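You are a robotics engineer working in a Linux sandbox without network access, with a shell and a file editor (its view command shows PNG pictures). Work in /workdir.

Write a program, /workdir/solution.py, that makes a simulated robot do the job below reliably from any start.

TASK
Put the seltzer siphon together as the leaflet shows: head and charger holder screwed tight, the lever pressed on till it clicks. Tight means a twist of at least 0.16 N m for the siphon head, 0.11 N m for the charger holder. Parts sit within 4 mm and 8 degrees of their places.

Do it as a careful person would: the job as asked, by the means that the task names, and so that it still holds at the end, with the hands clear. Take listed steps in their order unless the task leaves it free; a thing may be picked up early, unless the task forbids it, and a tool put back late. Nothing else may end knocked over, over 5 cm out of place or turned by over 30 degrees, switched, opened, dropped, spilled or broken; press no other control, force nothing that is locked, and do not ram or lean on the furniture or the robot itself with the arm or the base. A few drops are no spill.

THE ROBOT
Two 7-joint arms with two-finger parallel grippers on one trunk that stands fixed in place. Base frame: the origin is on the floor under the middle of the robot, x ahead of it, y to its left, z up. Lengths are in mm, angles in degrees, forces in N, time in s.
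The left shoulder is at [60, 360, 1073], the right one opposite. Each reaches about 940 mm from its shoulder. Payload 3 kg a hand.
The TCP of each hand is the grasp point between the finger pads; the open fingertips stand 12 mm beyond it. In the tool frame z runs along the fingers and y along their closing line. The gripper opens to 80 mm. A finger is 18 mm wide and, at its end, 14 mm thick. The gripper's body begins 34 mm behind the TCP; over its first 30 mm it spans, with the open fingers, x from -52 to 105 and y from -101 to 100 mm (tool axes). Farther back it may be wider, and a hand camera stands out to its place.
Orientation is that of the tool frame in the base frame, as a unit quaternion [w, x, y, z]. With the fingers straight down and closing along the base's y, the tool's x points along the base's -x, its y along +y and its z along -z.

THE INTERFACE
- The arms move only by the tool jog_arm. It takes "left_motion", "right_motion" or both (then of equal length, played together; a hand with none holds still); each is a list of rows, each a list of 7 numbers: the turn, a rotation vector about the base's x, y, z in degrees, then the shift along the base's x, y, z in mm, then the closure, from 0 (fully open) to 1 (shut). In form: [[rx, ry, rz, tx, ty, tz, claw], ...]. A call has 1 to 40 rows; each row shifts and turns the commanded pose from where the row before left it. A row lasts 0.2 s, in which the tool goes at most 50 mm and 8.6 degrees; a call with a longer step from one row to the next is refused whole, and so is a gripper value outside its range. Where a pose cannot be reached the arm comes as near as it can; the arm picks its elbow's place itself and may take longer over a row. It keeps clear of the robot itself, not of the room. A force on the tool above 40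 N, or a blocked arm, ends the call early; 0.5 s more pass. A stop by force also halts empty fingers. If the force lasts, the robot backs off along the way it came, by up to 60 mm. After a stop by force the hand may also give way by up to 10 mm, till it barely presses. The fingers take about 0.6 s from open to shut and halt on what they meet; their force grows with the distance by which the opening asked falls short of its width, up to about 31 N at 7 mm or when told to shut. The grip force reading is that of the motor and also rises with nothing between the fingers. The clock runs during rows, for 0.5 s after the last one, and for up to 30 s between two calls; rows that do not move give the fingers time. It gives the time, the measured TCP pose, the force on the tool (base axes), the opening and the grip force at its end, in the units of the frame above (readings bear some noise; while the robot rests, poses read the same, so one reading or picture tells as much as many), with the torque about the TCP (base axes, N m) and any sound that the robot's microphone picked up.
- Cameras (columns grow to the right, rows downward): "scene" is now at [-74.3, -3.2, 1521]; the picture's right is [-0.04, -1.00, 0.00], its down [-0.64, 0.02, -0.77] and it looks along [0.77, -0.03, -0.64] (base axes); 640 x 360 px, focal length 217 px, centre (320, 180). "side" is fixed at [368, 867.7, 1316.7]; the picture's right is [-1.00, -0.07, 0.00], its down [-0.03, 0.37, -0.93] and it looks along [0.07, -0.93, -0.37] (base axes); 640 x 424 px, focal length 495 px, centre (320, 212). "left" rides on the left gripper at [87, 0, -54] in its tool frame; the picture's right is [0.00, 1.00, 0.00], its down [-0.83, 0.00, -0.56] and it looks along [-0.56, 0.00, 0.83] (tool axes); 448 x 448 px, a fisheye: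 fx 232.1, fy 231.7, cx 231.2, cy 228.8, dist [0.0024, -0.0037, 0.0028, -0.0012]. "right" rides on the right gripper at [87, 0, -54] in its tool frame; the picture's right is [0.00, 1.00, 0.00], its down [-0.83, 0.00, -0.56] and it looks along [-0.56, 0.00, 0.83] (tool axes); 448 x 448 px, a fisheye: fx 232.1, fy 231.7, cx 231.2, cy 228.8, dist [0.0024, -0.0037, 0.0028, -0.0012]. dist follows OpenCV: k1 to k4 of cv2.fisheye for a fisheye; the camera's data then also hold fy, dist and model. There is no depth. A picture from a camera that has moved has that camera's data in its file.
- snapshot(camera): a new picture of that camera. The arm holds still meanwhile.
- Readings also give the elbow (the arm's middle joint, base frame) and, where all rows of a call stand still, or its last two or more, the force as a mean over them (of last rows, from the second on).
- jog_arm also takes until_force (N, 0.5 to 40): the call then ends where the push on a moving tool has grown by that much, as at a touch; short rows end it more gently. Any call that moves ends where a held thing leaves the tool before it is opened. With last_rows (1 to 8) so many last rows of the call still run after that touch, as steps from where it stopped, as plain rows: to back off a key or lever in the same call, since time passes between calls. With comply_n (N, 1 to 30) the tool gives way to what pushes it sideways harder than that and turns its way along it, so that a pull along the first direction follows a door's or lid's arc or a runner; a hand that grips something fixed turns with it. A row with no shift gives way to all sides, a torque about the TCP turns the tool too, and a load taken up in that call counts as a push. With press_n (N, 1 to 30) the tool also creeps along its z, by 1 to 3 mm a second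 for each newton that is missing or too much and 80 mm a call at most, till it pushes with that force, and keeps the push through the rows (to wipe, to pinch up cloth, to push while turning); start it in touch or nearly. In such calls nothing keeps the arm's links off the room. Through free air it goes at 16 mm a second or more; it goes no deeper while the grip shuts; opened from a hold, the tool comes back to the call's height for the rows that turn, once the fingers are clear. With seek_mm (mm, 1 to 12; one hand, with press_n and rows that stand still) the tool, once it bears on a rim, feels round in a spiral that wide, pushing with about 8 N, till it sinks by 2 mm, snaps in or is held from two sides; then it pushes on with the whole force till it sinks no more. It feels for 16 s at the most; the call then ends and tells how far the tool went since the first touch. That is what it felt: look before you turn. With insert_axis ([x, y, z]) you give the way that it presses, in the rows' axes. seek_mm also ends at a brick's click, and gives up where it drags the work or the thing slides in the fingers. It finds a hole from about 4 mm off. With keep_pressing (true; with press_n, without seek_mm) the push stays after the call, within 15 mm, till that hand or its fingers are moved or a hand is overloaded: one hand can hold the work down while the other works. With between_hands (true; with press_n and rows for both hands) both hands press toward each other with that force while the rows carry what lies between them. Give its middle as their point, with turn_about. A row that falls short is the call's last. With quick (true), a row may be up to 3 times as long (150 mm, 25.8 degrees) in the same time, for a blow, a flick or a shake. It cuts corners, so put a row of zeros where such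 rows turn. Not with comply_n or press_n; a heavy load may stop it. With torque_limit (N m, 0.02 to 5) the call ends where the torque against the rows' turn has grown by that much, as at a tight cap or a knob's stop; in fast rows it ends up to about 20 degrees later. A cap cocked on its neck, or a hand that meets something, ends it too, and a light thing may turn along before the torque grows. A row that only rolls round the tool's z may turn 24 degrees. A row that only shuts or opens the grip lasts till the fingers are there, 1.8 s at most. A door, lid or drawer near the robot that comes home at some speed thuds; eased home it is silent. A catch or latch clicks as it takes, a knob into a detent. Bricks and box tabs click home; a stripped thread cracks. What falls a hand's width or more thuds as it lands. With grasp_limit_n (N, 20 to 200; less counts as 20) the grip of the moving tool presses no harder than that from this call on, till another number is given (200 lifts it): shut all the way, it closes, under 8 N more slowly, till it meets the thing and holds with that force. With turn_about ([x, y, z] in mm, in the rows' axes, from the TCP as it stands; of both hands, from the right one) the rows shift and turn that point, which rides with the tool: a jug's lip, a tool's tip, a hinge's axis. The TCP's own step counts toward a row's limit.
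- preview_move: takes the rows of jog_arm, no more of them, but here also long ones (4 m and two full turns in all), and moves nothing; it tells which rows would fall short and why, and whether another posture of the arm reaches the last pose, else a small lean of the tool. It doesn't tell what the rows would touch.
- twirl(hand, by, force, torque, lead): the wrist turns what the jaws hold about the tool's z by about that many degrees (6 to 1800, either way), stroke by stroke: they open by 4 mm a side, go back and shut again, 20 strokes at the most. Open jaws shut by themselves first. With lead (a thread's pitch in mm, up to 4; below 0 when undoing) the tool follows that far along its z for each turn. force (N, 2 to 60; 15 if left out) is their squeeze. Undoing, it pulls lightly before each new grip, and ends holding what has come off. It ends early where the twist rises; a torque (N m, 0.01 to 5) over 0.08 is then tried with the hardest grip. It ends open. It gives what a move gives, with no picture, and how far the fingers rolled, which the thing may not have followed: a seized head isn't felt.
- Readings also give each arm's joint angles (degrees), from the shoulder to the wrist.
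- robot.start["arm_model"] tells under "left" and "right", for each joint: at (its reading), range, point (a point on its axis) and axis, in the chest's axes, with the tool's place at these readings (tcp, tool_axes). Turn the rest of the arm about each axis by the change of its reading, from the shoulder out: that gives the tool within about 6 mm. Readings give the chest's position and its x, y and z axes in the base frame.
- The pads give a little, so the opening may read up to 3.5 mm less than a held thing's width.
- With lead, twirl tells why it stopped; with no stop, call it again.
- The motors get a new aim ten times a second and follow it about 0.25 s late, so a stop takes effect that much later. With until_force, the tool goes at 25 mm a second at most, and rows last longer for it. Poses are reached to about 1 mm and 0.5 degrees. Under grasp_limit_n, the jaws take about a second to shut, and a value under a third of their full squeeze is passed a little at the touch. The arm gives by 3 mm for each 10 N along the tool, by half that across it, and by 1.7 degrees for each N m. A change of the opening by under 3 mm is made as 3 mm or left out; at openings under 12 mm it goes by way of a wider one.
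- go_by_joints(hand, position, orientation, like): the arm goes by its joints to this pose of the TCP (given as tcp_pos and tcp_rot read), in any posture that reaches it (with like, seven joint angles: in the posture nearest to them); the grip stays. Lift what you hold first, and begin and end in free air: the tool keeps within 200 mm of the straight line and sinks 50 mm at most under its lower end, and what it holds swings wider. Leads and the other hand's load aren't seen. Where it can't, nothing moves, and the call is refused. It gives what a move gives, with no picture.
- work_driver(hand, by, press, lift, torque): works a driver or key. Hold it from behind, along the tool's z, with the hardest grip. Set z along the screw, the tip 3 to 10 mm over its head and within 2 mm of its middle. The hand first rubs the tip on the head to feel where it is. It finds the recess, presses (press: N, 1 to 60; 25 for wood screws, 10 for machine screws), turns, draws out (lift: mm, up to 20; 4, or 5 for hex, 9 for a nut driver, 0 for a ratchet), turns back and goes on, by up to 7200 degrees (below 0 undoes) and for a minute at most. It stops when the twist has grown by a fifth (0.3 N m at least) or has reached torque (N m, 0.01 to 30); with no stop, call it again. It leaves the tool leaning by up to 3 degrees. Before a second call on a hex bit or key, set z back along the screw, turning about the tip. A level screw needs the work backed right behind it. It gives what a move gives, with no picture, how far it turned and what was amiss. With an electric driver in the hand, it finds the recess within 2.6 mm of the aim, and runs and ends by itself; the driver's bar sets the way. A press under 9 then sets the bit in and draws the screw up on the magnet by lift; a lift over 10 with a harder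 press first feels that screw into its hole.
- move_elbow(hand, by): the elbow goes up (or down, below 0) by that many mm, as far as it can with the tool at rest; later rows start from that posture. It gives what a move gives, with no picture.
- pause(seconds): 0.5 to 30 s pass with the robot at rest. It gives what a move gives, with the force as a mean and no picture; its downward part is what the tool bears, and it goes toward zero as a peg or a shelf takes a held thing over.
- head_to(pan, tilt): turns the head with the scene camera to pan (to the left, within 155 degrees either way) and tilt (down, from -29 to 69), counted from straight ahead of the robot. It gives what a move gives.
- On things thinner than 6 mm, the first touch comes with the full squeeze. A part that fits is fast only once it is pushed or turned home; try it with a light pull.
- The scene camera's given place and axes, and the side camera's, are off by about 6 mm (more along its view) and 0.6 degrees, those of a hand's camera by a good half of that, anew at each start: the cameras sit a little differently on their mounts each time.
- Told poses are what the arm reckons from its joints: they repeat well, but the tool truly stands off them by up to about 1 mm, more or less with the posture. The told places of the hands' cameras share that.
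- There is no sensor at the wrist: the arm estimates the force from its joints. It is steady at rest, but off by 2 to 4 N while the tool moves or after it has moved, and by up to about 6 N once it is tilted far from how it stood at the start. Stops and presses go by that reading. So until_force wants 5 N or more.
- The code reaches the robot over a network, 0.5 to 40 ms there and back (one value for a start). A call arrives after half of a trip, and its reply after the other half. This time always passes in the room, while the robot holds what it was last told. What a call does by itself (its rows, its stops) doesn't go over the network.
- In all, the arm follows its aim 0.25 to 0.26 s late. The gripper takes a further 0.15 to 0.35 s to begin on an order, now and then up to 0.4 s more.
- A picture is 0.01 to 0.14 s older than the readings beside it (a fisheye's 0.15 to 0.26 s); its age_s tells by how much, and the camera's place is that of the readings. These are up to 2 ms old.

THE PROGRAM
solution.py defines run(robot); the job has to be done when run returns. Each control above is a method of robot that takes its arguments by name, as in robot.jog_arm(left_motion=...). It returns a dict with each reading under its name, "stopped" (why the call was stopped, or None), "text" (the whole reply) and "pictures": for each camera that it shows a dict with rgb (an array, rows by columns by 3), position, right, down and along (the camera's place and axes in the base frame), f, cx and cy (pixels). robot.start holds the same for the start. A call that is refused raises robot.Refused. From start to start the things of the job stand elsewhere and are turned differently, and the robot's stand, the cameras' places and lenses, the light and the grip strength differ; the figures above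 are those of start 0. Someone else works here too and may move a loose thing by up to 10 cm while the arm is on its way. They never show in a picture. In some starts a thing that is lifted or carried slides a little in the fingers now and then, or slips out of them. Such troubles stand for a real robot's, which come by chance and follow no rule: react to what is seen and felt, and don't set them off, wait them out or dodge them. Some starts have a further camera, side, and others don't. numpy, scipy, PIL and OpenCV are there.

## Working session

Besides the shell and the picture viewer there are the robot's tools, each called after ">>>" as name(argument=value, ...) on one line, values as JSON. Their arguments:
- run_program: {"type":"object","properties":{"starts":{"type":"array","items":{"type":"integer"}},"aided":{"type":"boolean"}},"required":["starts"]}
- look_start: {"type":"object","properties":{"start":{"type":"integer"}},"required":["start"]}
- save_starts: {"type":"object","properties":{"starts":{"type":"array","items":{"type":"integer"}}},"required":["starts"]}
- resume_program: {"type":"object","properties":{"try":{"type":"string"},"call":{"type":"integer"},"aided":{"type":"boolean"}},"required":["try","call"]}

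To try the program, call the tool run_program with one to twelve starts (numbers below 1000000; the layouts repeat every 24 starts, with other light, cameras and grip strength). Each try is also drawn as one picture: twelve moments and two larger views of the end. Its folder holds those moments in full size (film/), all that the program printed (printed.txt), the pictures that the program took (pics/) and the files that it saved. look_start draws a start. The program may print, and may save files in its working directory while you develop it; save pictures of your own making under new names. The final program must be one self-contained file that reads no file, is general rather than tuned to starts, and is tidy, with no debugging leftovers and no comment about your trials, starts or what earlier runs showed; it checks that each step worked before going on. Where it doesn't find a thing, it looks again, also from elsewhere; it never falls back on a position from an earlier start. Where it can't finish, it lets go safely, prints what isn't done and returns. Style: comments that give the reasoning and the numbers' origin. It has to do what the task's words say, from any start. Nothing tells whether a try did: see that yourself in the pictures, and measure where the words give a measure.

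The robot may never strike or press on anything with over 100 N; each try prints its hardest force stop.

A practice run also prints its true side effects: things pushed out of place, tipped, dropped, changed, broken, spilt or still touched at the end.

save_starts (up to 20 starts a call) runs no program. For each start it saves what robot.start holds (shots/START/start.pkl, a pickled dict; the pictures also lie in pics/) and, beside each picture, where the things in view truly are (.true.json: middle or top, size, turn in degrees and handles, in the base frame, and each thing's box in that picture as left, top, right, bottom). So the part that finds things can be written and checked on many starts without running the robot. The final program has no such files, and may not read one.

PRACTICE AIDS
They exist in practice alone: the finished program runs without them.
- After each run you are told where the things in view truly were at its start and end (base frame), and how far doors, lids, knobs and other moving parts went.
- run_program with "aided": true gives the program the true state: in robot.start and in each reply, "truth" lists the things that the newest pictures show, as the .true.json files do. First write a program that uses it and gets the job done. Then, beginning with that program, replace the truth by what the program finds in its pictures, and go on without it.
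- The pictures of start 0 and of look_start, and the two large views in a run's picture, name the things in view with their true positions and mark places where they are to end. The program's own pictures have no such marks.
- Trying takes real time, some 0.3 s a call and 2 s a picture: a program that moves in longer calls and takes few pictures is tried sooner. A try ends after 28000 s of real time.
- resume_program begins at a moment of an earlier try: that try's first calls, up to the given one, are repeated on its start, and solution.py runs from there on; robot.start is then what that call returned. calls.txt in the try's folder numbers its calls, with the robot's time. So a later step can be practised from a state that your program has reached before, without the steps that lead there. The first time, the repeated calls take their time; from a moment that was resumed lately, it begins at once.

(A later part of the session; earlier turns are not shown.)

>>> run_program(starts=[192,193,194,195,196,197,198,199,200,201,202,203])

```text
start 192: the program ran to its end; ended at 1457 s after 648 calls; force stops 0; side effects: ss holder on the floor; picture: runs/054_start192/film.png
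truly, at the start (base frame, mm): siphon body middle [806.0, -127.0, 819.0], turned 88.0 degrees; neck sleeve middle [830.0, 164.0, 779.0], turned -88.0 degrees; red seal middle [718.0, -38.0, 752.0], turned -102.0 degrees; riser tube middle [831.0, 109.0, 825.0], turned -88.0 degrees; soda charger middle [701.0, 162.0, 762.0], turned -98.0 degrees; siphon head middle [845.0, -272.0, 762.0], turned 6.0 degrees; siphon lever middle [708.0, -306.0, 738.0], turned -167.0 degrees; charger holder middle [841.0, -32.0, 746.0], turned 176.0 degrees; gold-rimmed coupe middle [785.0, 305.0, 774.0], turned -90.0 degrees; gold-rimmed coupe middle [685.0, 400.0, 774.0], turned -90.0 degrees; drying block middle [831.0, 109.0, 750.0], turned -88.0 degrees; gold-rimmed coupe middle [785.0, 400.0, 774.0], turned -90.0 degrees; drying peg middle [718.0, -38.0, 743.0], turned -102.0 degrees; gold-rimmed coupe middle [685.0, 495.0, 774.0], turned -90.0 degrees
truly, at the end (base frame, mm): siphon body middle [647.0, 59.0, 819.0], turned 128.0 degrees; neck sleeve middle [647.0, 59.0, 882.0], turned 156.0 degrees; red seal middle [646.0, 59.0, 914.0], turned 63.0 degrees; riser tube middle [645.0, 59.0, 846.0], turned -113.0 degrees; soda charger middle [650.0, 98.0, 950.0], turned -98.0 degrees; siphon head middle [667.0, 71.0, 928.0], turned -5.0 degrees; siphon lever middle [625.0, 61.0, 959.0], turned -5.0 degrees; charger holder middle [151.0, 357.0, 16.0], turned -135.0 degrees; gold-rimmed coupe middle [685.0, 400.0, 774.0], turned -90.0 degrees; gold-rimmed coupe middle [685.0, 495.0, 774.0], turned -90.0 degrees; gold-rimmed coupe middle [785.0, 400.0, 774.0], turned -90.0 degrees; gold-rimmed coupe middle [785.0, 305.0, 774.0], turned -90.0 degrees; gold-rimmed coupe middle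 [785.0, 495.0, 774.0], turned -90.0 degrees
sleeve: the sleeve isn't where it was
sleeve: the sleeve isn't where it was
seal: the right hand didn't arrive: stopped in row 8 (right hand): the held thing left the tool; the commanded pose is now the measured one
The head is tight: 0.29 N m after 726 degrees.
holder: the hand met something on its way to the holder
holder: the right hand didn't arrive: stopped in row 12 (right hand): the held thing left the tool; the commanded pose is now the measured one
holder: no hand can put the holder on
holder: no hand can put the holder on
holder: the holder is nowhere to be seen
holder: the holder is nowhere to be seen
holder: the holder is nowhere to be seen
Not done: set the holder on; screw the holder tight; see that all sits in its place

start 193: the program ran to its end; ended at 1360 s after 555 calls; force stops 0; side effects: none; picture: runs/054_start193/film.png
truly, at the start (base frame, mm): siphon body middle [680.0, 179.0, 819.0], turned -62.0 degrees; neck sleeve middle [824.0, 194.0, 779.0], turned -81.0 degrees; red seal middle [607.0, 28.0, 752.0], turned -105.0 degrees; riser tube middle [832.0, 139.0, 825.0], turned -81.0 degrees; soda charger middle [782.0, -88.0, 762.0], turned -5.0 degrees; siphon head middle [728.0, -274.0, 762.0], turned 157.0 degrees; siphon lever middle [875.0, -193.0, 738.0], turned -82.0 degrees; charger holder middle [777.0, -379.0, 746.0], turned -56.0 degrees; gold-rimmed coupe middle [635.0, 450.0, 774.0], turned -90.0 degrees; gold-rimmed coupe middle [735.0, 355.0, 774.0], turned -90.0 degrees; gold-rimmed coupe middle [735.0, 450.0, 774.0], turned -90.0 degrees; gold-rimmed coupe middle [635.0, 545.0, 774.0], turned -90.0 degrees; drying peg middle [607.0, 28.0, 743.0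], turned -105.0 degrees; gold-rimmed coupe middle [735.0, 545.0, 774.0], turned -90.0 degrees
truly, at the end (base frame, mm): siphon body middle [618.0, 137.0, 819.0], turned -63.0 degrees; neck sleeve middle [618.0, 137.0, 882.0], turned -70.0 degrees; red seal middle [619.0, 138.0, 914.0], turned -95.0 degrees; riser tube middle [619.0, 139.0, 846.0], turned -69.0 degrees; soda charger middle [782.0, -88.0, 762.0], turned -5.0 degrees; siphon head middle [595.0, 134.0, 928.0], turned 152.0 degrees; siphon lever middle [627.0, 117.0, 958.0], turned 113.0 degrees; charger holder middle [777.0, -379.0, 746.0], turned -56.0 degrees; gold-rimmed coupe middle [635.0, 450.0, 774.0], turned -90.0 degrees; gold-rimmed coupe middle [635.0, 545.0, 774.0], turned -90.0 degrees; gold-rimmed coupe middle [735.0, 355.0, 774.0], turned -90.0 degrees; gold-rimmed coupe middle [735.0, 450.0, 774.0], turned -90.0 degrees; gold-rimmed coupe middle [735.0, 545.0, 774.0], turned -90.0 degrees; dark shelf ring middle [660.0, -600.0, 747.0], turned -90.0 degrees; shelf rest middle [660.0, -600.0, 736.0], turned -90.0 degrees
The head is tight: 0.38 N m after 725 degrees.
lever: the lever isn't to be seen on the siphon
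lever: the lever isn't to be seen on the siphon
lever: the lever isn't to be seen on the siphon
lever: the lever isn't where it was
lever: the lever isn't to be seen on the siphon
Not done: press the lever on; put the charger in; set the holder on; screw the holder tight; see that all sits in its place

start 194: the program ran to its end; ended at 605 s after 320 calls; force stops 0; side effects: none; picture: runs/054_start194/film.png
truly, at the start (base frame, mm): siphon body middle [597.0, -19.0, 819.0], turned -67.0 degrees; neck sleeve middle [845.0, 64.0, 779.0], turned -102.0 degrees; red seal middle [726.0, 55.0, 752.0], turned -76.0 degrees; riser tube middle [835.0, 9.0, 825.0], turned -102.0 degrees; soda charger middle [676.0, -172.0, 762.0], turned -17.0 degrees; siphon head middle [724.0, -83.0, 762.0], turned -166.0 degrees; siphon lever middle [817.0, -146.0, 738.0], turned 74.0 degrees; charger holder middle [788.0, -219.0, 746.0], turned 162.0 degrees; gold-rimmed coupe middle [635.0, 400.0, 774.0], turned -90.0 degrees
truly, at the end (base frame, mm): siphon body middle [595.0, -20.0, 819.0], turned -68.0 degrees; neck sleeve middle [594.0, -20.0, 882.0], turned -98.0 degrees; red seal middle [595.0, -19.0, 914.0], turned -73.0 degrees; riser tube middle [595.0, -19.0, 846.0], turned -103.0 degrees; soda charger middle [615.0, -54.0, 950.0], turned -1.0 degrees; siphon head middle [586.0, -42.0, 928.0], turned -150.0 degrees; siphon lever middle [614.0, -9.0, 959.0], turned -149.0 degrees; charger holder middle [615.0, -54.0, 962.0], turned -109.0 degrees; gold-rimmed coupe middle [635.0, 400.0, 774.0], turned -90.0 degrees; gold-rimmed coupe middle [635.0, 495.0, 774.0], turned -90.0 degrees; gold-rimmed coupe middle [735.0, 400.0, 774.0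], turned -90.0 degrees; gold-rimmed coupe middle [735.0, 305.0, 774.0], turned -90.0 degrees; gold-rimmed coupe middle [735.0, 495.0, 774.0], turned -90.0 degrees
The head is tight: 0.57 N m after 723 degrees.
The holder is tight: 0.39 N m after 721 degrees.
The siphon is put together.

start 195: the program ran to its end; ended at 705 s after 379 calls; force stops 0; side effects: none; picture: runs/054_start195/film.png
truly, at the start (base frame, mm): siphon body middle [609.0, 140.0, 819.0], turned 47.0 degrees; neck sleeve middle [815.0, 179.0, 779.0], turned -112.0 degrees; red seal middle [632.0, -2.0, 752.0], turned -83.0 degrees; riser tube middle [796.0, 127.0, 825.0], turned -112.0 degrees; soda charger middle [880.0, -133.0, 762.0], turned 17.0 degrees; siphon head middle [718.0, -53.0, 762.0], turned 93.0 degrees; siphon lever middle [752.0, -198.0, 738.0], turned 179.0 degrees; charger holder middle [747.0, -333.0, 746.0], turned -111.0 degrees; gold-rimmed coupe middle [735.0, 355.0, 774.0], turned -90.0 degrees; gold-rimmed coupe middle [635.0, 450.0, 774.0], turned -90.0 degrees; gold-rimmed coupe middle [735.0, 450.0, 774.0], turned -90.0 degrees; gold-rimmed coupe middle [635.0, 545.0, 774.0], turned -90.0 degrees; gold-rimmed coupe middle [835.0, 450.0, 774.0], turned -90.0 degrees; gold-rimmed coupe middle [735.0, 545.0, 774.0], turned -90.0 degrees; drying block middle [795.0, 128.0, 750.0], turned -112.0 degrees
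truly, at the end (base frame, mm): siphon body middle [611.0, 141.0, 819.0], turned 40.0 degrees; neck sleeve middle [611.0, 140.0, 882.0], turned -95.0 degrees; red seal middle [610.0, 141.0, 914.0], turned -58.0 degrees; riser tube middle [611.0, 140.0, 846.0], turned -123.0 degrees; soda charger middle [571.0, 139.0, 950.0], turned 28.0 degrees; siphon head middle [596.0, 159.0, 928.0], turned 93.0 degrees; siphon lever middle [612.0, 119.0, 959.0], turned 93.0 degrees; charger holder middle [572.0, 138.0, 962.0], turned -167.0 degrees; gold-rimmed coupe middle [635.0, 450.0, 774.0], turned -90.0 degrees; gold-rimmed coupe middle [635.0, 545.0, 774.0], turned -90.0 degrees; gold-rimmed coupe middle [735.0, 355.0, 774.0], turned -90.0 degrees; gold-rimmed coupe middle [735.0, 450.0, 774.0], turned -90.0 degrees; gold-rimmed coupe middle [735.0, 545.0, 774.0], turned -90.0 degrees; dark shelf ring middle [660.0, -600.0, 747.0], turned -90.0 degrees; shelf rest middle [660.0, -600.0, 736.0], turned -90.0 degrees
The head is tight: 0.36 N m after 720 degrees.
The holder is tight: 0.49 N m after 729 degrees.
The siphon is put together.

start 196: the program ran to its end; ended at 651 s after 354 calls; force stops 0; side effects: none; picture: runs/054_start196/film.png
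truly, at the start (base frame, mm): siphon body middle [752.0, -95.0, 819.0], turned 120.0 degrees; neck sleeve middle [854.0, 127.0, 779.0], turned -106.0 degrees; red seal middle [646.0, 36.0, 752.0], turned -121.0 degrees; riser tube middle [839.0, 74.0, 825.0], turned -106.0 degrees; soda charger middle [580.0, -49.0, 762.0], turned 50.0 degrees; siphon head middle [779.0, -313.0, 762.0], turned -134.0 degrees; siphon lever middle [600.0, -270.0, 738.0], turned 10.0 degrees; charger holder middle [601.0, -121.0, 746.0], turned -49.0 degrees; gold-rimmed coupe middle [735.0, 305.0, 774.0], turned -90.0 degrees; gold-rimmed coupe middle [635.0, 400.0, 774.0], turned -90.0 degrees; gold-rimmed coupe middle [735.0, 400.0, 774.0], turned -90.0 degrees; drying peg middle [646.0, 36.0, 743.0], turned -121.0 degrees; gold-rimmed coupe middle [635.0, 495.0, 774.0], turned -90.0 degrees; gold-rimmed coupe middle [835.0, 400.0, 774.0], turned -90.0 degrees; drying block middle [839.0, 74.0, 750.0], turned -106.0 degrees; gold-rimmed coupe middle [735.0, 495.0, 774.0], turned -90.0 degrees
truly, at the end (base frame, mm): siphon body middle [601.0, 140.0, 819.0], turned 118.0 degrees; riser tube middle [600.0, 141.0, 846.0], turned -119.0 degrees; siphon head middle [598.0, 117.0, 928.0], turned -134.0 degrees; siphon lever middle [616.0, 156.0, 959.0], turned -134.0 degrees; charger holder middle [630.0, 113.0, 962.0], turned -94.0 degrees; gold-rimmed coupe middle [635.0, 400.0, 774.0], turned -90.0 degrees; gold-rimmed coupe middle [635.0, 495.0, 774.0], turned -90.0 degrees; gold-rimmed coupe middle [735.0, 400.0, 774.0], turned -90.0 degrees; gold-rimmed coupe middle [735.0, 495.0, 774.0], turned -90.0 degrees; gold-rimmed coupe middle [735.0, 305.0, 774.0], turned -90.0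 degrees
The head is tight: 0.64 N m after 722 degrees.
The holder is tight: 0.41 N m after 740 degrees.
The siphon is put together.

start 197: the program ran to its end; ended at 760 s after 330 calls; force stops 0; side effects: ss head on the floor; picture: runs/054_start197/film.png
truly, at the start (base frame, mm): siphon body middle [765.0, -4.0, 819.0], turned -49.0 degrees; neck sleeve middle [766.0, 212.0, 779.0], turned -67.0 degrees; red seal middle [662.0, 47.0, 752.0], turned -117.0 degrees; riser tube middle [788.0, 162.0, 825.0], turned -67.0 degrees; soda charger middle [823.0, -91.0, 762.0], turned -166.0 degrees; siphon head middle [651.0, -91.0, 762.0], turned -178.0 degrees; siphon lever middle [687.0, 147.0, 738.0], turned -61.0 degrees; charger holder middle [765.0, -147.0, 746.0], turned -75.0 degrees; drying peg middle [662.0, 47.0, 743.0], turned -117.0 degrees; gold-rimmed coupe middle [735.0, 405.0, 774.0], turned -90.0 degrees; drying block middle [788.0, 162.0, 750.0], turned -67.0 degrees; gold-rimmed coupe middle [635.0, 500.0, 774.0], turned -90.0 degrees
truly, at the end (base frame, mm): siphon body middle [594.0, -141.0, 819.0], turned -49.0 degrees; neck sleeve middle [593.0, -140.0, 882.0], turned -142.0 degrees; red seal middle [591.0, -140.0, 914.0], turned -104.0 degrees; riser tube middle [592.0, -142.0, 846.0], turned -58.0 degrees; soda charger middle [823.0, -91.0, 762.0], turned -166.0 degrees; siphon head middle [566.0, -905.0, 29.0], turned -58.0 degrees; siphon lever middle [687.0, 147.0, 738.0], turned -61.0 degrees; charger holder middle [765.0, -147.0, 746.0], turned -75.0 degrees; gold-rimmed coupe middle [635.0, 500.0, 774.0], turned -90.0 degrees; gold-rimmed coupe middle [735.0, 405.0, 774.0], turned -90.0 degrees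; gold-rimmed coupe middle [635.0, 595.0, 774.0], turned -90.0 degrees; gold-rimmed coupe middle [735.0, 500.0, 774.0], turned -90.0 degrees; dark shelf ring middle [660.0, -550.0, 747.0], turned -90.0 degrees; shelf rest middle [660.0, -550.0, 736.0], turned -90.0 degrees; gold-rimmed coupe middle [735.0, 595.0, 774.0], turned -90.0 degrees
head: the left hand didn't arrive: stopped in row 13 (left hand): the held thing left the tool; the commanded pose is now the measured one
head: the head is nowhere to be seen
head: the head is nowhere to be seen
head: the head is nowhere to be seen
Not done: set the head on; screw the head tight; press the lever on; put the charger in; set the holder on; screw the holder tight; see that all sits in its place

start 198: the program ran to its end; ended at 797 s after 428 calls; force stops 0; side effects: none; picture: runs/054_start198/film.png
truly, at the start (base frame, mm): siphon body middle [805.0, -63.0, 819.0], turned -105.0 degrees; neck sleeve middle [813.0, 152.0, 779.0], turned -94.0 degrees; red seal middle [736.0, 56.0, 752.0], turned -104.0 degrees; riser tube middle [810.0, 97.0, 825.0], turned -94.0 degrees; soda charger middle [671.0, -74.0, 762.0], turned 125.0 degrees; siphon head middle [776.0, -308.0, 762.0], turned 43.0 degrees; siphon lever middle [655.0, 5.0, 738.0], turned 177.0 degrees; charger holder middle [696.0, -142.0, 746.0], turned -9.0 degrees; gold-rimmed coupe middle [735.0, 355.0, 774.0], turned -90.0 degrees; gold-rimmed coupe middle [635.0, 450.0, 774.0], turned -90.0 degrees; gold-rimmed coupe middle [735.0, 450.0, 774.0], turned -90.0 degrees; gold-rimmed coupe middle [635.0, 545.0, 774.0], turned -90.0 degrees; drying block middle [809.0, 98.0, 750.0], turned -94.0 degrees; drying peg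 middle [736.0, 56.0, 743.0], turned -104.0 degrees; gold-rimmed coupe middle [835.0, 450.0, 774.0], turned -90.0 degrees; gold-rimmed coupe middle [735.0, 545.0, 774.0], turned -90.0 degrees
truly, at the end (base frame, mm): siphon body middle [593.0, 179.0, 819.0], turned -104.0 degrees; neck sleeve middle [592.0, 179.0, 882.0], turned -100.0 degrees; red seal middle [593.0, 179.0, 914.0], turned -103.0 degrees; riser tube middle [594.0, 179.0, 846.0], turned -98.0 degrees; soda charger middle [565.0, 207.0, 950.0], turned 156.0 degrees; siphon head middle [597.0, 202.0, 928.0], turned 44.0 degrees; siphon lever middle [577.0, 164.0, 959.0], turned 44.0 degrees; charger holder middle [565.0, 207.0, 962.0], turned -77.0 degrees; gold-rimmed coupe middle [635.0, 450.0, 774.0], turned -90.0 degrees; gold-rimmed coupe middle [635.0, 545.0, 774.0], turned -90.0 degrees; gold-rimmed coupe middle [735.0, 355.0, 774.0], turned -90.0 degrees; gold-rimmed coupe middle [735.0, 450.0, 774.0], turned -90.0 degrees; gold-rimmed coupe middle [735.0, 545.0, 774.0], turned -90.0 degrees; dark shelf ring middle [660.0, -600.0, 747.0], turned -90.0 degrees; shelf rest middle [660.0, -600.0, 736.0], turned -90.0 degrees
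The head is tight: 0.27 N m after 714 degrees.
lever: the lever isn't where it was
The holder is tight: 0.60 N m after 731 degrees.
The siphon is put together.

start 199: the program ran to its end; ended at 1036 s after 479 calls; force stops 0; side effects: ss holder on the floor; picture: runs/054_start199/film.png
truly, at the start (base frame, mm): siphon body middle [720.0, -72.0, 819.0], turned -124.0 degrees; neck sleeve middle [799.0, 183.0, 779.0], turned -53.0 degrees; red seal middle [644.0, 92.0, 752.0], turned -108.0 degrees; riser tube middle [833.0, 139.0, 825.0], turned -53.0 degrees; soda charger middle [620.0, 12.0, 762.0], turned -113.0 degrees; siphon head middle [736.0, -220.0, 762.0], turned -149.0 degrees; siphon lever middle [726.0, -395.0, 738.0], turned 42.0 degrees; charger holder middle [852.0, -247.0, 746.0], turned 51.0 degrees; drying peg middle [644.0, 92.0, 743.0], turned -108.0 degrees
truly, at the end (base frame, mm): siphon body middle [637.0, -79.0, 819.0], turned -79.0 degrees; neck sleeve middle [637.0, -79.0, 882.0], turned -49.0 degrees; red seal middle [637.0, -80.0, 914.0], turned -96.0 degrees; riser tube middle [637.0, -79.0, 846.0], turned -50.0 degrees; soda charger middle [659.0, -111.0, 950.0], turned -120.0 degrees; siphon head middle [628.0, -101.0, 928.0], turned -146.0 degrees; siphon lever middle [654.0, -67.0, 959.0], turned -146.0 degrees; charger holder middle [597.0, 181.0, 16.0], turned -44.0 degrees; gold-rimmed coupe middle [635.0, 450.0, 774.0], turned -90.0 degrees; gold-rimmed coupe middle [635.0, 545.0, 774.0], turned -90.0 degrees; gold-rimmed coupe middle [735.0, 355.0, 774.0], turned -90.0 degrees; gold-rimmed coupe middle [735.0, 450.0, 774.0], turned -90.0 degrees; gold-rimmed coupe middle [735.0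, 545.0, 774.0], turned -90.0 degrees; dark shelf ring middle [660.0, -600.0, 747.0], turned -90.0 degrees; shelf rest middle [660.0, -600.0, 736.0], turned -90.0 degrees
The head is tight: 0.48 N m after 723 degrees.
holder: the left hand didn't arrive: stopped in row 10 (left hand): the held thing left the tool; the commanded pose is now the measured one
holder: the holder is nowhere to be seen
holder: the holder is nowhere to be seen
holder: the holder is nowhere to be seen
Not done: set the holder on; screw the holder tight; see that all sits in its place

start 200: the program ran to its end; ended at 716 s after 371 calls; force stops 0; side effects: none; picture: runs/054_start200/film.png
truly, at the start (base frame, mm): siphon body middle [649.0, -304.0, 819.0], turned 19.0 degrees; neck sleeve middle [768.0, 67.0, 779.0], turned -67.0 degrees; red seal middle [682.0, 49.0, 752.0], turned -84.0 degrees; riser tube middle [790.0, 17.0, 825.0], turned -67.0 degrees; soda charger middle [828.0, 151.0, 762.0], turned -146.0 degrees; siphon head middle [796.0, -277.0, 762.0], turned 94.0 degrees; siphon lever middle [685.0, -161.0, 738.0], turned 66.0 degrees; charger holder middle [776.0, -113.0, 746.0], turned 11.0 degrees; gold-rimmed coupe middle [735.0, 355.0, 774.0], turned -90.0 degrees; drying peg middle [682.0, 49.0, 743.0], turned -84.0 degrees; drying block middle [790.0, 17.0, 750.0], turned -67.0 degrees; gold-rimmed coupe middle [635.0, 450.0, 774.0], turned -90.0 degrees; gold-rimmed coupe middle [735.0, 450.0, 774.0], turned -90.0 degrees; gold-rimmed coupe middle [835.0, 450.0, 774.0], turned -90.0 degrees
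truly, at the end (base frame, mm): siphon body middle [599.0, 161.0, 819.0], turned 105.0 degrees; neck sleeve middle [598.0, 161.0, 882.0], turned -107.0 degrees; red seal middle [597.0, 161.0, 914.0], turned -83.0 degrees; riser tube middle [598.0, 162.0, 846.0], turned -67.0 degrees; soda charger middle [559.0, 159.0, 950.0], turned -103.0 degrees; siphon head middle [584.0, 180.0, 928.0], turned 93.0 degrees; siphon lever middle [599.0, 140.0, 959.0], turned 92.0 degrees; charger holder middle [559.0, 159.0, 962.0], turned -159.0 degrees; gold-rimmed coupe middle [635.0, 450.0, 774.0], turned -90.0 degrees; gold-rimmed coupe middle [635.0, 545.0, 774.0], turned -90.0 degrees; gold-rimmed coupe middle [735.0, 355.0, 774.0], turned -90.0 degrees; gold-rimmed coupe middle [735.0, 450.0, 774.0], turned -90.0 degrees; gold-rimmed coupe middle [735.0, 545.0, 774.0], turned -90.0 degrees; dark shelf ring middle [660.0, -600.0, 747.0], turned -90.0 degrees; shelf rest middle [660.0, -600.0, 736.0], turned -90.0 degrees
The head is tight: 0.39 N m after 717 degrees.
The holder is tight: 0.53 N m after 737 degrees.
The siphon is put together.

start 201: the program ran to its end; ended at 775 s after 405 calls; force stops 1, the hardest at 40 N; side effects: none; picture: runs/054_start201/film.png
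truly, at the start (base frame, mm): siphon body middle [613.0, 20.0, 819.0], turned 87.0 degrees; neck sleeve middle [884.0, 193.0, 779.0], turned -100.0 degrees; red seal middle [685.0, 70.0, 752.0], turned -87.0 degrees; riser tube middle [875.0, 138.0, 825.0], turned -100.0 degrees; soda charger middle [735.0, -68.0, 762.0], turned -179.0 degrees; siphon head middle [765.0, -149.0, 762.0], turned 96.0 degrees; siphon lever middle [681.0, -40.0, 738.0], turned 75.0 degrees; charger holder middle [646.0, -170.0, 746.0], turned -37.0 degrees; gold-rimmed coupe middle [735.0, 355.0, 774.0], turned -90.0 degrees; gold-rimmed coupe middle [635.0, 450.0, 774.0], turned -90.0 degrees; gold-rimmed coupe middle [735.0, 450.0, 774.0], turned -90.0 degrees; drying peg middle [685.0, 70.0, 743.0], turned -87.0 degrees; gold-rimmed coupe middle [835.0, 450.0, 774.0], turned -90.0 degrees; drying block middle [874.0, 139.0, 750.0], turned -100.0 degrees; gold-rimmed coupe middle [635.0, 545.0, 774.0], turned -90.0 degrees; gold-rimmed coupe middle [735.0, 545.0, 774.0], turned -90.0 degrees
truly, at the end (base frame, mm): siphon body middle [595.0, 221.0, 819.0], turned 124.0 degrees; neck sleeve middle [595.0, 221.0, 882.0], turned -117.0 degrees; red seal middle [595.0, 221.0, 914.0], turned -66.0 degrees; riser tube middle [596.0, 220.0, 846.0], turned -100.0 degrees; soda charger middle [556.0, 216.0, 950.0], turned -138.0 degrees; siphon head middle [578.0, 238.0, 928.0], turned 99.0 degrees; siphon lever middle [598.0, 200.0, 959.0], turned 98.0 degrees; charger holder middle [556.0, 215.0, 962.0], turned -142.0 degrees; gold-rimmed coupe middle [635.0, 450.0, 774.0], turned -90.0 degrees; gold-rimmed coupe middle [635.0, 545.0, 774.0], turned -90.0 degrees; gold-rimmed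 coupe middle [735.0, 355.0, 774.0], turned -90.0 degrees; gold-rimmed coupe middle [735.0, 450.0, 774.0], turned -90.0 degrees; gold-rimmed coupe middle [735.0, 545.0, 774.0], turned -90.0 degrees; dark shelf ring middle [660.0, -600.0, 747.0], turned -90.0 degrees; shelf rest middle [660.0, -600.0, 736.0], turned -90.0 degrees
truly, parts that move: light switch rocker turns from -7 (shut) to 7 (open) degrees: 7 at the start, 7 to 7 on the way, 7 at the end
sleeve: the left hand didn't arrive: stopped in row 13 (left hand): the held thing left the tool; the commanded pose is now the measured one
The head is tight: 0.36 N m after 722 degrees.
The holder is tight: 0.29 N m after 722 degrees.
The siphon is put together.

start 202: the program ran to its end; ended at 656 s after 353 calls; force stops 0; side effects: none; picture: runs/054_start202/film.png
truly, at the start (base frame, mm): siphon body middle [792.0, -172.0, 819.0], turned -55.0 degrees; neck sleeve middle [897.0, 142.0, 779.0], turned -87.0 degrees; red seal middle [670.0, 16.0, 752.0], turned -50.0 degrees; riser tube middle [899.0, 87.0, 825.0], turned -87.0 degrees; soda charger middle [806.0, -94.0, 762.0], turned -158.0 degrees; siphon head middle [760.0, -408.0, 762.0], turned 163.0 degrees; siphon lever middle [747.0, -70.0, 738.0], turned -109.0 degrees; charger holder middle [655.0, -269.0, 746.0], turned -66.0 degrees; gold-rimmed coupe middle [685.0, 400.0, 774.0], turned -90.0 degrees; gold-rimmed coupe middle [785.0, 305.0, 774.0], turned -90.0 degrees; drying peg middle [670.0, 16.0, 743.0], turned -50.0 degrees
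truly, at the end (base frame, mm): siphon body middle [646.0, 99.0, 819.0], turned -10.0 degrees; neck sleeve middle [646.0, 99.0, 882.0], turned -100.0 degrees; red seal middle [644.0, 99.0, 914.0], turned -104.0 degrees; riser tube middle [646.0, 99.0, 846.0], turned -95.0 degrees; soda charger middle [632.0, 62.0, 950.0], turned -94.0 degrees; siphon head middle [623.0, 93.0, 928.0], turned 159.0 degrees; siphon lever middle [666.0, 91.0, 959.0], turned 158.0 degrees; charger holder middle [632.0, 62.0, 962.0], turned -122.0 degrees; gold-rimmed coupe middle [685.0, 400.0, 774.0], turned -90.0 degrees; gold-rimmed coupe middle [685.0, 495.0, 774.0], turned -90.0 degrees; gold-rimmed coupe middle [785.0, 400.0, 774.0], turned -90.0 degrees; gold-rimmed coupe middle [785.0, 305.0, 774.0], turned -90.0 degrees; gold-rimmed coupe middle [785.0, 495.0, 774.0], turned -90.0 degrees
The head is tight: 0.62 N m after 729 degrees.
The holder is tight: 0.50 N m after 739 degrees.
The siphon is put together.

start 203: the program ran to its end; ended at 722 s after 381 calls; force stops 0; side effects: none; picture: runs/054_start203/film.png
truly, at the start (base frame, mm): siphon body middle [773.0, -188.0, 819.0], turned -16.0 degrees; neck sleeve middle [771.0, 63.0, 779.0], turned -87.0 degrees; red seal middle [631.0, -161.0, 752.0], turned -117.0 degrees; riser tube middle [774.0, 8.0, 825.0], turned -87.0 degrees; soda charger middle [830.0, -269.0, 762.0], turned -20.0 degrees; siphon head middle [709.0, -462.0, 762.0], turned -144.0 degrees; siphon lever middle [630.0, -330.0, 738.0], turned -164.0 degrees; charger holder middle [725.0, -305.0, 746.0], turned 148.0 degrees; drying block middle [774.0, 8.0, 750.0], turned -87.0 degrees; gold-rimmed coupe middle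 [735.0, 255.0, 774.0], turned -90.0 degrees; drying peg middle [631.0, -161.0, 743.0], turned -117.0 degrees; gold-rimmed coupe middle [735.0, 350.0, 774.0], turned -90.0 degrees; gold-rimmed coupe middle [635.0, 350.0, 774.0], turned -90.0 degrees; gold-rimmed coupe middle [835.0, 350.0, 774.0], turned -90.0 degrees
truly, at the end (base frame, mm): siphon body middle [660.0, 21.0, 819.0], turned 25.0 degrees; neck sleeve middle [661.0, 21.0, 882.0], turned -103.0 degrees; riser tube middle [661.0, 21.0, 846.0], turned -90.0 degrees; soda charger middle [694.0, 41.0, 950.0], turned 0.0 degrees; siphon head middle [682.0, 11.0, 928.0], turned -60.0 degrees; siphon lever middle [650.0, 39.0, 959.0], turned -60.0 degrees; charger holder middle [694.0, 41.0, 962.0], turned -83.0 degrees; gold-rimmed coupe middle [635.0, 445.0, 774.0], turned -90.0 degrees; gold-rimmed coupe middle [635.0, 350.0, 774.0], turned -90.0 degrees; gold-rimmed coupe middle [735.0, 445.0, 774.0], turned -90.0 degrees; gold-rimmed coupe middle [735.0, 350.0, 774.0], turned -90.0 degrees; gold-rimmed coupe middle [735.0, 255.0, 774.0], turned -90.0 degrees; drying peg middle [631.0, -161.0, 743.0], turned -117.0 degrees
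The head is tight: 0.44 N m after 730 degrees.
holder: the right hand didn't arrive: stopped in row 9 (right hand): the held thing left the tool; the commanded pose is now the measured one
The holder is tight: 0.41 N m after 731 degrees.
The siphon is put together.
```

```bash
cd /workdir && cp solution.py dev/solution_054.py && cp -r src dev/src_054 && ls runs/054_start192 && cat src/a_base.py
```

```text
calls.txt
film
film.png
pics
printed.txt
solution.py
"""Puts the seltzer siphon together: sleeve, seal, riser tube, head, lever, charger, holder.

Every part has a small solid model. The hand cameras find the parts by colour, and the
outlines of the models are then fitted to the edges in the pictures. Grasps and ways are
chosen by playing them through on a model of the arms. One hand brings a part while the
other watches from the side; for screwing, the other hand holds the bottle.
Lengths are in mm and angles in degrees; a pose is a 4 x 4 matrix.
"""
import contextlib
import itertools
import math
import operator
from typing import NamedTuple

import cv2
import numpy as np
from scipy import ndimage
from scipy.spatial import KDTree
from scipy.spatial.distance import cdist
from scipy.spatial.transform import Rotation

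HANDS = ("left", "right")
OTHER = {"left": "right", "right": "left"}
SIDE = {"left": 1, "right": -1}
SHOULDERS = {hand: np.array([60.0, 360.0 * SIDE[hand], 1073.0]) for hand in HANDS}
TABLE = 730.0  # height of the bench top
UP = np.array([0.0, 0.0, 1.0])


class Trouble(Exception):
    """A step did not work out; it may after a new look."""


class NoWay(Trouble):
    """A hand can't get to its goal as things stand. Nothing has moved."""


class Gone(Trouble):
    """A close look doesn't show a thing where it was."""


# ---------------------------------------------------------------------------- poses

def shift(x=0.0, y=0.0, z=0.0):
    pose = np.eye(4)
    pose[:3, 3] = x, y, z
    return pose


def turn(x=0.0, y=0.0, z=0.0):
    """The pose that turns by this rotation vector."""
    pose = np.eye(4)
    pose[:3, :3] = cv2.Rodrigues(np.radians([x, y, z]))[0]
    return pose


def inverse(pose):
    return np.linalg.inv(pose)


def carried(pose, points):
    """Points (or one point) of the pose's own frame, in the outer frame."""
    return np.asarray(points, float) @ pose[:3, :3].T + pose[:3, 3]


def wrapped(angle):
    return (angle + 180) % 360 - 180


def heading(vector):
    return math.degrees(math.atan2(vector[1], vector[0]))


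def lean(pose):
    """How far the pose's z axis is off the vertical."""
    return math.degrees(math.acos(np.clip(pose[2, 2], -1, 1)))


def length(vectors):
    return np.linalg.norm(vectors, axis=-1)


def unit(vectors):
    return vectors / (length(vectors)[..., None] + 1e-12)


def turn_between(first, second):
    """The rotation vector, in base axes, that leads from one pose to another."""
    change = second[..., :3, :3] @ np.swapaxes(first[..., :3, :3], -1, -2)
    return Rotation.from_matrix(change).as_rotvec(degrees=True)


def tool_pose(point, yaw=0.0, tilt=0.0):
    """Fingers down, then swung by tilt toward the heading yaw. The camera trails behind."""
    return shift(*point) @ turn(z=yaw) @ turn(y=180 - tilt)


def level(*yaws):
    """The level directions that have these headings."""
    return tuple(tuple(turn(z=yaw)[:3, 0]) for yaw in yaws)


AROUND, ENDWISE = level(*range(0, 360, 15)), ((0, 0, 1), (0, 0, -1))
```

```bash
cd /workdir && cat src/e_arm.py
```

```text
# ---------------------------------------------------------------------------- arms

def spots_of(poses, hand):
    """Tool poses as x, y, z, yaw and two swings. Ways are straight lines in these numbers.

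    The last joint spans 328 degrees. The yaw is counted from the middle of that span, which
    turns with the arm, so that no way leads across the gap.
    """
    poses = np.reshape(poses, (-1, 4, 4))
    turned = Rotation.from_matrix((poses @ turn(y=180))[:, :3, :3])
    _, _, z, w = turned.as_quat().T
    reach = poses[:, :3, 3] - SHOULDERS[hand]
    middle = np.degrees(np.arctan2(reach[:, 1], reach[:, 0])) - 45 * SIDE[hand]
    yaw = middle + wrapped(np.degrees(2 * np.arctan2(z, w)) - middle)
    swing = (Rotation.from_rotvec(-yaw[:, None] * UP, True) * turned).as_rotvec(True)
    return np.c_[poses[:, :3, 3], yaw, swing[:, :2]]


def poses_at(spots):
    flat = np.reshape(spots, (-1, 6))
    poses = np.tile(np.eye(4), (len(flat), 1, 1))
    poses[:, :3, 3] = flat[:, :3]
    poses[:, :3, :3] = (Rotation.from_rotvec(flat[:, 3:4] * UP, True)
                        * Rotation.from_rotvec(flat[:, [4, 5, 3]] * (1, 1, 0), True)).as_matrix()
    return (poses @ turn(y=180)).reshape(*np.shape(spots)[:-1], 4, 4)


def way_through(spots, step=40.0, swing=7.5):
    """The tool's pose after each row of a move through the spots, at step mm a row."""
    rows = []
    for first, second in zip(spots, spots[1:]):
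        change = second - first
        count = max(length(change[:3]) / step, length(change[3:]) / swing, 1)
        rows += list(np.linspace(first, second, math.ceil(count) + 1)[1:])
    return poses_at(np.array(rows))


def hand_balls(opening):
    """Balls (x, y, z, radius in the tool frame) that fill fingers, gripper, camera and wrist."""
    fingers = [(x, side * (opening / 2 + y), z, radius) for side in (1, -1)
               for x, y, z, radius in ((3, 7, 5, 7), (-3, 7, 5, 7), (0, 9, -4, 8.5),
                                       (0, 14, -14, 8.5), (0, 17, -25, 10))]
    body = [(0, y, z, 22.5) for y in range(-80, 81, 16) for z in (-55, -80)]
    rest = [(-39, 0, -61, 19), (90, 0, -66, 23), (55, 0, -75, 12), (0, 0, -100, 40),
            (0, 0, -140, 48), (0, 0, -190, 52), (0, 0, -240, 52), (0, 70, -126, 31),
            (0, -70, -126, 31)]
    return np.array(fingers + body + rest, float)


def placed_balls(poses, balls):
    centres = np.einsum("...ij,bj->...bi", poses[..., :3, :3], balls[:, :3])
    centres += poses[..., None, :3, 3]
    return np.concatenate([centres, np.broadcast_to(balls[:, 3:], centres[..., :1].shape)], -1)


class Arm:
    """Plays moves through on the arm's model, many at a time."""

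    def __init__(self, hand, model, chest):
        self.hand, self.zero = hand, np.array(model["at"], float)
        self.limits = np.array(model["range"], float)
        self.limits[3, 0] = 33  # the elbow is straight at 27 degrees
        self.points = carried(chest, model["point"])
        self.axes = unit(np.array(model["axis"]) @ chest[:3, :3].T)
        self.tool = shift(*model["tcp"])
        self.tool[:3, :3] = np.transpose(model["tool_axes"])
        self.tool = chest @ self.tool
        self.twists = np.zeros((7, 4, 4))
        self.twists[:, :3, :3] = np.cross(np.eye(3), self.axes[:, None])
        self.twists[:, :3, 3] = np.cross(self.points, self.axes)
        # The forearm runs back from the wrist. That is wide along its hinge, and has a thick
        # plate on the side toward the other arm. Balls: back, inward, across, radius.
        balls = np.array(
            [(back, 0, 0, 58) for back in range(0, 400, 55)]
            + [(back, inward, 0, 42) for back in range(0, 200, 55) for inward in (-75, 75)]
            + [(back, 102, across, 30) for back in range(-15, 190, 35) for across in (-24, 24)])
        back = self.axes[4] * np.sign(self.axes[4] @ (self.points[3] - self.points[4]))
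        ways = [back, -SIDE[hand] * self.axes[5], np.cross(back, self.axes[5])]
        self.forearm = np.c_[self.points[4] + balls[:, :3] @ ways, balls[:, 3]]
        self.home = tool_pose((500, 400 * SIDE[hand], 1090))
        self.home_joints = self.reach(self.home[None], self.zero, self.tool)[0][0]

    def links(self, joints):
        angles = np.radians(joints - self.zero)[..., None, None]
        steps = (np.eye(4) + np.sin(angles) * self.twists
                 + (1 - np.cos(angles)) * (self.twists @ self.twists))
        return np.stack(list(itertools.accumulate(np.moveaxis(steps, -3, 0), np.matmul)), -3)

    def follow(self, joints, ways):
        """The joints along ways[row, n], and the strain on each way (inf: it can't be gone).

        The robot takes the smallest joint motion that does a row, and so does this.
        """
        # A joint that is near its end already may come back from there.
        low = np.minimum(self.limits[:, 0], joints - 6)
        high = np.maximum(self.limits[:, 1], joints + 6)
        joints = np.tile(joints, (ways.shape[1], 1))
        track, lost = [], np.zeros(len(joints), bool)
        for row, goals in enumerate([*ways, ways[-1], ways[-1], ways[-1]]):
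            links = self.links(joints)
            tools = links[:, 6] @ self.tool
            axes = np.einsum("nkij,kj->nki", links[..., :3, :3], self.axes)
            pivots = np.einsum("nkij,kj->nki", links[..., :3, :3], self.points) + links[..., :3, 3]
            rates = np.concatenate([np.cross(axes, tools[:, None, :3, 3] - pivots) / 300, axes], 2)
            miss = np.c_[(goals - tools)[:, :3, 3] / 300, np.radians(turn_between(tools, goals))]
            solved = np.linalg.solve(rates.transpose(0, 2, 1) @ rates + 1e-3 * np.eye(6),
                                     miss[..., None])
            joints = joints + np.degrees(rates @ solved)[..., 0]
            lost |= length(miss) > (0.01 if row > len(ways) + 1 else 0.6)
            track.append(joints)
        track = np.array(track)
        leeway = np.minimum(track - low, high - track).min(0)
        strain = (np.maximum(25 - leeway, 0) ** 2).sum(1) / 200
        return track, np.where(lost | (leeway.min(1) < 3), np.inf, strain)

    def reach(self, goals, joints=None, tool=None):
        """The joints at each of the goals and the strain, coming straight from home."""
        first = spots_of(self.home if tool is None else tool, self.hand)
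        ways = poses_at(np.linspace(first, spots_of(goals, self.hand), 16)[1:])
        track, strain = self.follow(self.home_joints if joints is None else joints, ways)
        return track[-1], strain

    def balls(self, joints, tools, opening):
        return np.concatenate([placed_balls(tools, hand_balls(opening)),
                               placed_balls(self.links(joints)[..., 4, :, :], self.forearm)], -2)


def gaps(balls, points):
    """The least room between each set of balls[n, :] and the points, up to 40 mm."""
    room = np.full(balls.shape[:-1], 40.0)
    if len(points):
        reach = balls[..., 3:] + 40
        near = ((balls[..., :3] > points.min(0) - reach)
                & (balls[..., :3] < points.max(0) + reach)).all(-1)
        distance = KDTree(points).query(balls[near][:, :3], distance_upper_bound=100)[0]
        room[near] = np.minimum(distance - balls[near][:, 3], 40)
    return room.min(-1)


BARRED = 200.0  # what costs more than this isn't done


def crowding(room):
    """The cost of passing this close: none from 25 mm on, barred under 4 mm."""
    return (np.maximum(25 - room, 0) / 10) ** 2 + 2 * BARRED * np.maximum(4.5 - room, 0)


def jostling(balls, theirs):
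    """The cost of each set of balls[n, :] beside those of the other arm.

    The robot itself won't let its thick links come within 25 mm of the other arm.
    """
    def radii(some):
        return np.where(some[..., 3] > 41, some[..., 3] + 22, some[..., 3] + 2)

    apart = cdist(balls[..., :3].reshape(-1, 3), theirs[:, :3]) - radii(theirs)
    return crowding((apart.min(1).reshape(balls.shape[:2]) - radii(balls)).min(1))


class Rig:
    """The robot, what it knows of the bench, and moves that keep clear of all that."""

    def __init__(self, robot):
        self.robot, self.now = robot, robot.start
        chest = shift(*self.now["chest position"])
        chest[:3, :3] = np.transpose(self.now["chest axes"])
        self.arms = {hand: Arm(hand, self.now["arm_model"][hand], chest) for hand in HANDS}
        self.closure = {hand: 0.0 for hand in HANDS}
        shots = {hand: self.now["pictures"][hand] for hand in HANDS}
        self.misread, self.told_mounts = {hand: np.zeros(3) for hand in HANDS}, {}
        self.mounts = {hand: Body(None, inverse(self.pose(hand)) @ camera_pose(shot), hand)
                       for hand, shot in shots.items()}
        self.greys = {hand: np.median(shot["rgb"], (0, 1)) for hand, shot in shots.items()}
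        self.things, self.strangers, self.edge, self.heard = {}, np.empty((0, 3)), None, ""

    def pose(self, hand):
        pose = shift(*self.now[hand + "_tcp_pos"] - self.misread[hand])
        pose[:3, :3] = Rotation.from_quat(np.roll(self.now[hand + "_tcp_rot"], -1)).as_matrix()
        return pose

    def joints(self, hand):
        return np.array(self.now[hand + "_joint angles"], float)

    def opening(self, hand):
        return self.now[hand + "_opening"]

    def balls(self, hand):
        return self.arms[hand].balls(self.joints(hand), self.pose(hand), self.opening(hand))

    def short_of(self, hand, goal):
        return length((self.pose(hand) - goal)[:3, 3])

    def held(self, hand):
        return [body for body in self.things.values() if body.hand == hand]

    def standing(self, *apart):
        return [body for body in self.things.values() if body.hand is None and body not in apart]

    def look(self, *hands):
        """A picture from each of these hands. They share the bodies that stand for the tools."""
        tools = {hand: Body(None, self.pose(hand)) for hand in HANDS}
        openings, pictures = {hand: self.opening(hand) for hand in HANDS}, []
        for hand in hands:
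            picture = Picture(self.robot.snapshot(camera=hand)["pictures"][hand], hand,
                              self.mounts[hand], tools, openings, self.greys[hand])
            self.greys[hand] = picture.grey
            if self.told_mounts:
                self.steady(picture)
                self.misread[hand] += (self.pose(hand) - tools[hand].pose)[:3, 3]
            pictures.append(picture)
        return pictures

    def steady(self, picture):
        """Takes the tool's pose from the camera's, since its own reading is a millimetre off."""
        told = self.told_mounts[picture.hand]
        picture.tools[picture.hand].pose = camera_pose(picture.data) @ inverse(told)

    def jog(self, hand, way, rest=0, **options):
        """Goes through the poses, one a row, then rests for some rows. Returns why it stopped."""
        poses = np.array([self.pose(hand), *way])
        rows = np.zeros((len(way) + rest, 7))
        if len(way):
            rows[:len(way), :6] = np.c_[turn_between(poses[:-1], poses[1:]),
                                        np.diff(poses[:, :3, 3], axis=0)]
        rows[:, 6] = self.closure[hand]
        for first in range(0, len(rows), 40):
            self.now = self.robot.jog_arm(**{hand + "_motion": rows[first:first + 40].tolist()},
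                                          **options)
            self.heard += str(self.now.get("heard") or "")
            if self.now["stopped"]:
                break
        return self.now["stopped"]

    def slide(self, hand, goal, step=15.0, swing=7.5, **options):
        """Straight to the goal. 15 mm a row keeps a chance knock under about 50 N."""
        way = way_through(spots_of([self.pose(hand), goal], hand), step, swing)
        return self.jog(hand, way, **options)

    def rise(self, hand, by, step=15.0, **options):
        return self.slide(hand, shift(z=by) @ self.pose(hand), step, **options)

    def grip(self, hand, opening):
        self.closure[hand] = 1 - min(opening, 80) / 80
        self.jog(hand, [], rest=3)

    def cost(self, hand, joints, tools, opening, aim=(), load=()):
        """How crowded the arm is in each of these states. It may come 8 mm closer to its aim."""
        balls = self.arms[hand].balls(joints, tools, opening)
        room = (balls[..., 2] - balls[..., 3]).min(-1) - TABLE
        cost = 2 * BARRED * (room < 0.5) + crowding(gaps(balls, cloud(aim)) * 2 + 8) / 2
        cost += crowding((balls[:, 10:, 2] - balls[:, 10:, 3]).min(-1) - TABLE) / 2
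        for body in load:
            points = carried(body.pose, body.shape.points[:120])
            points = placed_balls(tools, np.c_[points, np.zeros(len(points))])
            cost += 2 * BARRED * (points[..., 2].min(-1) < TABLE + 4)
            balls = np.hstack([balls, points])
        cost += crowding(gaps(balls, cloud(self.standing(*aim))))
        # Strange things are known only roughly and taken too large, so they forbid nothing.
        room = gaps(balls, self.strangers)
        cost += (np.clip(20 - room, 0, 40) / 12) ** 2 + 15 * ramp(room, 0, -10)
        return cost + jostling(balls, self.balls(OTHER[hand]))

    def rate(self, hand, tools, opening, aim=(), back=(0, 0, 0)):
        """The cost of having the tool at each of these poses, and drawn back from there."""
        total = np.zeros(len(tools))
        for share in (0, 1, 0.2, 0.5) if np.any(back) else (0,):
            alive = np.flatnonzero(np.isfinite(total))
            poses = np.array(tools)
            poses[:, :3, 3] += share * np.asarray(back)
            if len(alive):
                joints, cost = self.arms[hand].reach(poses[alive])
                fine = np.isfinite(cost)
                if fine.any():
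                    cost[fine] += self.cost(hand, joints[fine], poses[alive][fine], opening, aim)
                total[alive] = np.maximum(total[alive], np.where(cost < BARRED, cost, np.inf))
        return total

    def routes(self, hand, goal):
        """Lists of spots that lead to the goal: straight, round a side or over the top."""
        first, last = spots_of([self.pose(hand), goal], hand)
        aside = np.r_[unit(np.cross(last[:3] - first[:3], UP)), 0, 0, 0]
        yield first, last
        for by in (-140, -70, 70, 140):
            yield first, (first + last) / 2 + by * aside, last
        for lift, inward, swing in itertools.product(range(0, 330, 45), (0, 0.12), (1, 0.4)):
            corners = np.array([first, last]) * [1, 1, 1, 1, swing, swing]
            corners[:, :3] += inward * (SHOULDERS[hand] - corners[:, :3])
            corners[:, 2] = max(first[2], last[2]) + lift
            if corners[0, 2] < 1220 or not lift:
                yield first, *corners, last
        # A load may also keep low till it is beside a high goal, and rise only there.
        if self.held(hand) and last[2] > first[2] + 90:
            for lift, away, yaw in itertools.product((0, 45), (70, 115, 160), range(0, 360, 45)):
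                corners = np.array([first, [*last[:4], *first[4:]], last])
                corners[1:, :3] += np.outer((away, 0.7 * away), turn(z=yaw)[:3, 0])
                corners[:2, 2] = first[2] + lift
                yield first, *corners[0 if lift else 1:], last

    def hazard(self, way, load):
        """The cost of carrying along this way. What falls far or near the edge may get lost."""
        if not load:
            return 0.0
        points = placed_balls(way, np.c_[cloud(load)[:60], np.zeros(60)])
        high = ramp(points[..., 2].min(1) - TABLE, 10, 130)
        inside = points[..., 0].mean(1) - self.edge
        return (high * (1 + ramp(inside, 150, 30)) + ramp(inside, 70, 10)).sum() / 4

    def travel(self, hand, goal, aim=(), rest=0, step=40.0):
        """To the goal through free air, by the cheapest of the routes."""
        arm, load, best, least = self.arms[hand], self.held(hand), None, BARRED
        opening = max(self.opening(hand), 80 * (1 - self.closure[hand]))
        ways = [way_through(route, step) for route in self.routes(hand, goal)]
        costs = [len(way) / 12 + self.hazard(way, load) for way in ways]
        for cost, way in sorted(zip(costs, ways), key=operator.itemgetter(0)):
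            if cost > least:
                break
            fine = way_through(spots_of([self.pose(hand)] * 2 + [*way], hand), 21, 5)
            track, strain = arm.follow(self.joints(hand), fine[:, None])
            cost += strain[0]
            if cost < least:
                crowded = self.cost(hand, track[:len(fine), 0], fine, opening, aim, load)
                # Close quarters at the ends can't be helped, and it may get out of a barred state.
                at_ends = min(crowded[[0, -1]].max(), 9)
                unavoidable = np.maximum(np.minimum.accumulate(crowded), at_ends)
                cost += 4 * (crowded - unavoidable).max()
            if cost < least:
                best, least = way, cost
        if best is None:
            raise NoWay(f"no free way for the {hand} hand")
        stopped = self.jog(hand, best, rest)
        if stopped or self.short_of(hand, goal) > 6:
            raise Trouble(f"the {hand} hand didn't arrive: {stopped or 'it fell short'}")

    def travel_to_best(self, hand, goals, costs, aim=()):
        """To the cheapest of the goals that a way leads to, coming to rest there."""
        for n in np.argsort(costs)[:6]:
            with contextlib.suppress(NoWay):
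                if costs[n] < BARRED:
                    return self.travel(hand, goals[n], aim, rest=2)
        raise NoWay(f"no free way for the {hand} hand")

    def park(self, hand):
        arm = self.arms[hand]
        if abs(self.pose(hand) - arm.home).max() > 5:
            self.travel(hand, arm.home)
        # The elbow wanders from move to move, and the plans start from the home posture.
        if abs(self.joints(hand) - arm.home_joints).max() > 20 and not self.held(hand):
            self.now = self.robot.go_by_joints(
                hand=hand, position=arm.home[:3, 3].tolist(), orientation=[0, 0, 1, 0],
                like=arm.home_joints.tolist())

    def park_both(self):
        """The hand that is nearer its home goes first, unless the other arm is in its way."""
        first, second = sorted(HANDS, key=lambda hand: self.short_of(hand, self.arms[hand].home))
        with contextlib.suppress(NoWay):
            self.park(first)
        self.park(second)
        self.park(first)
```

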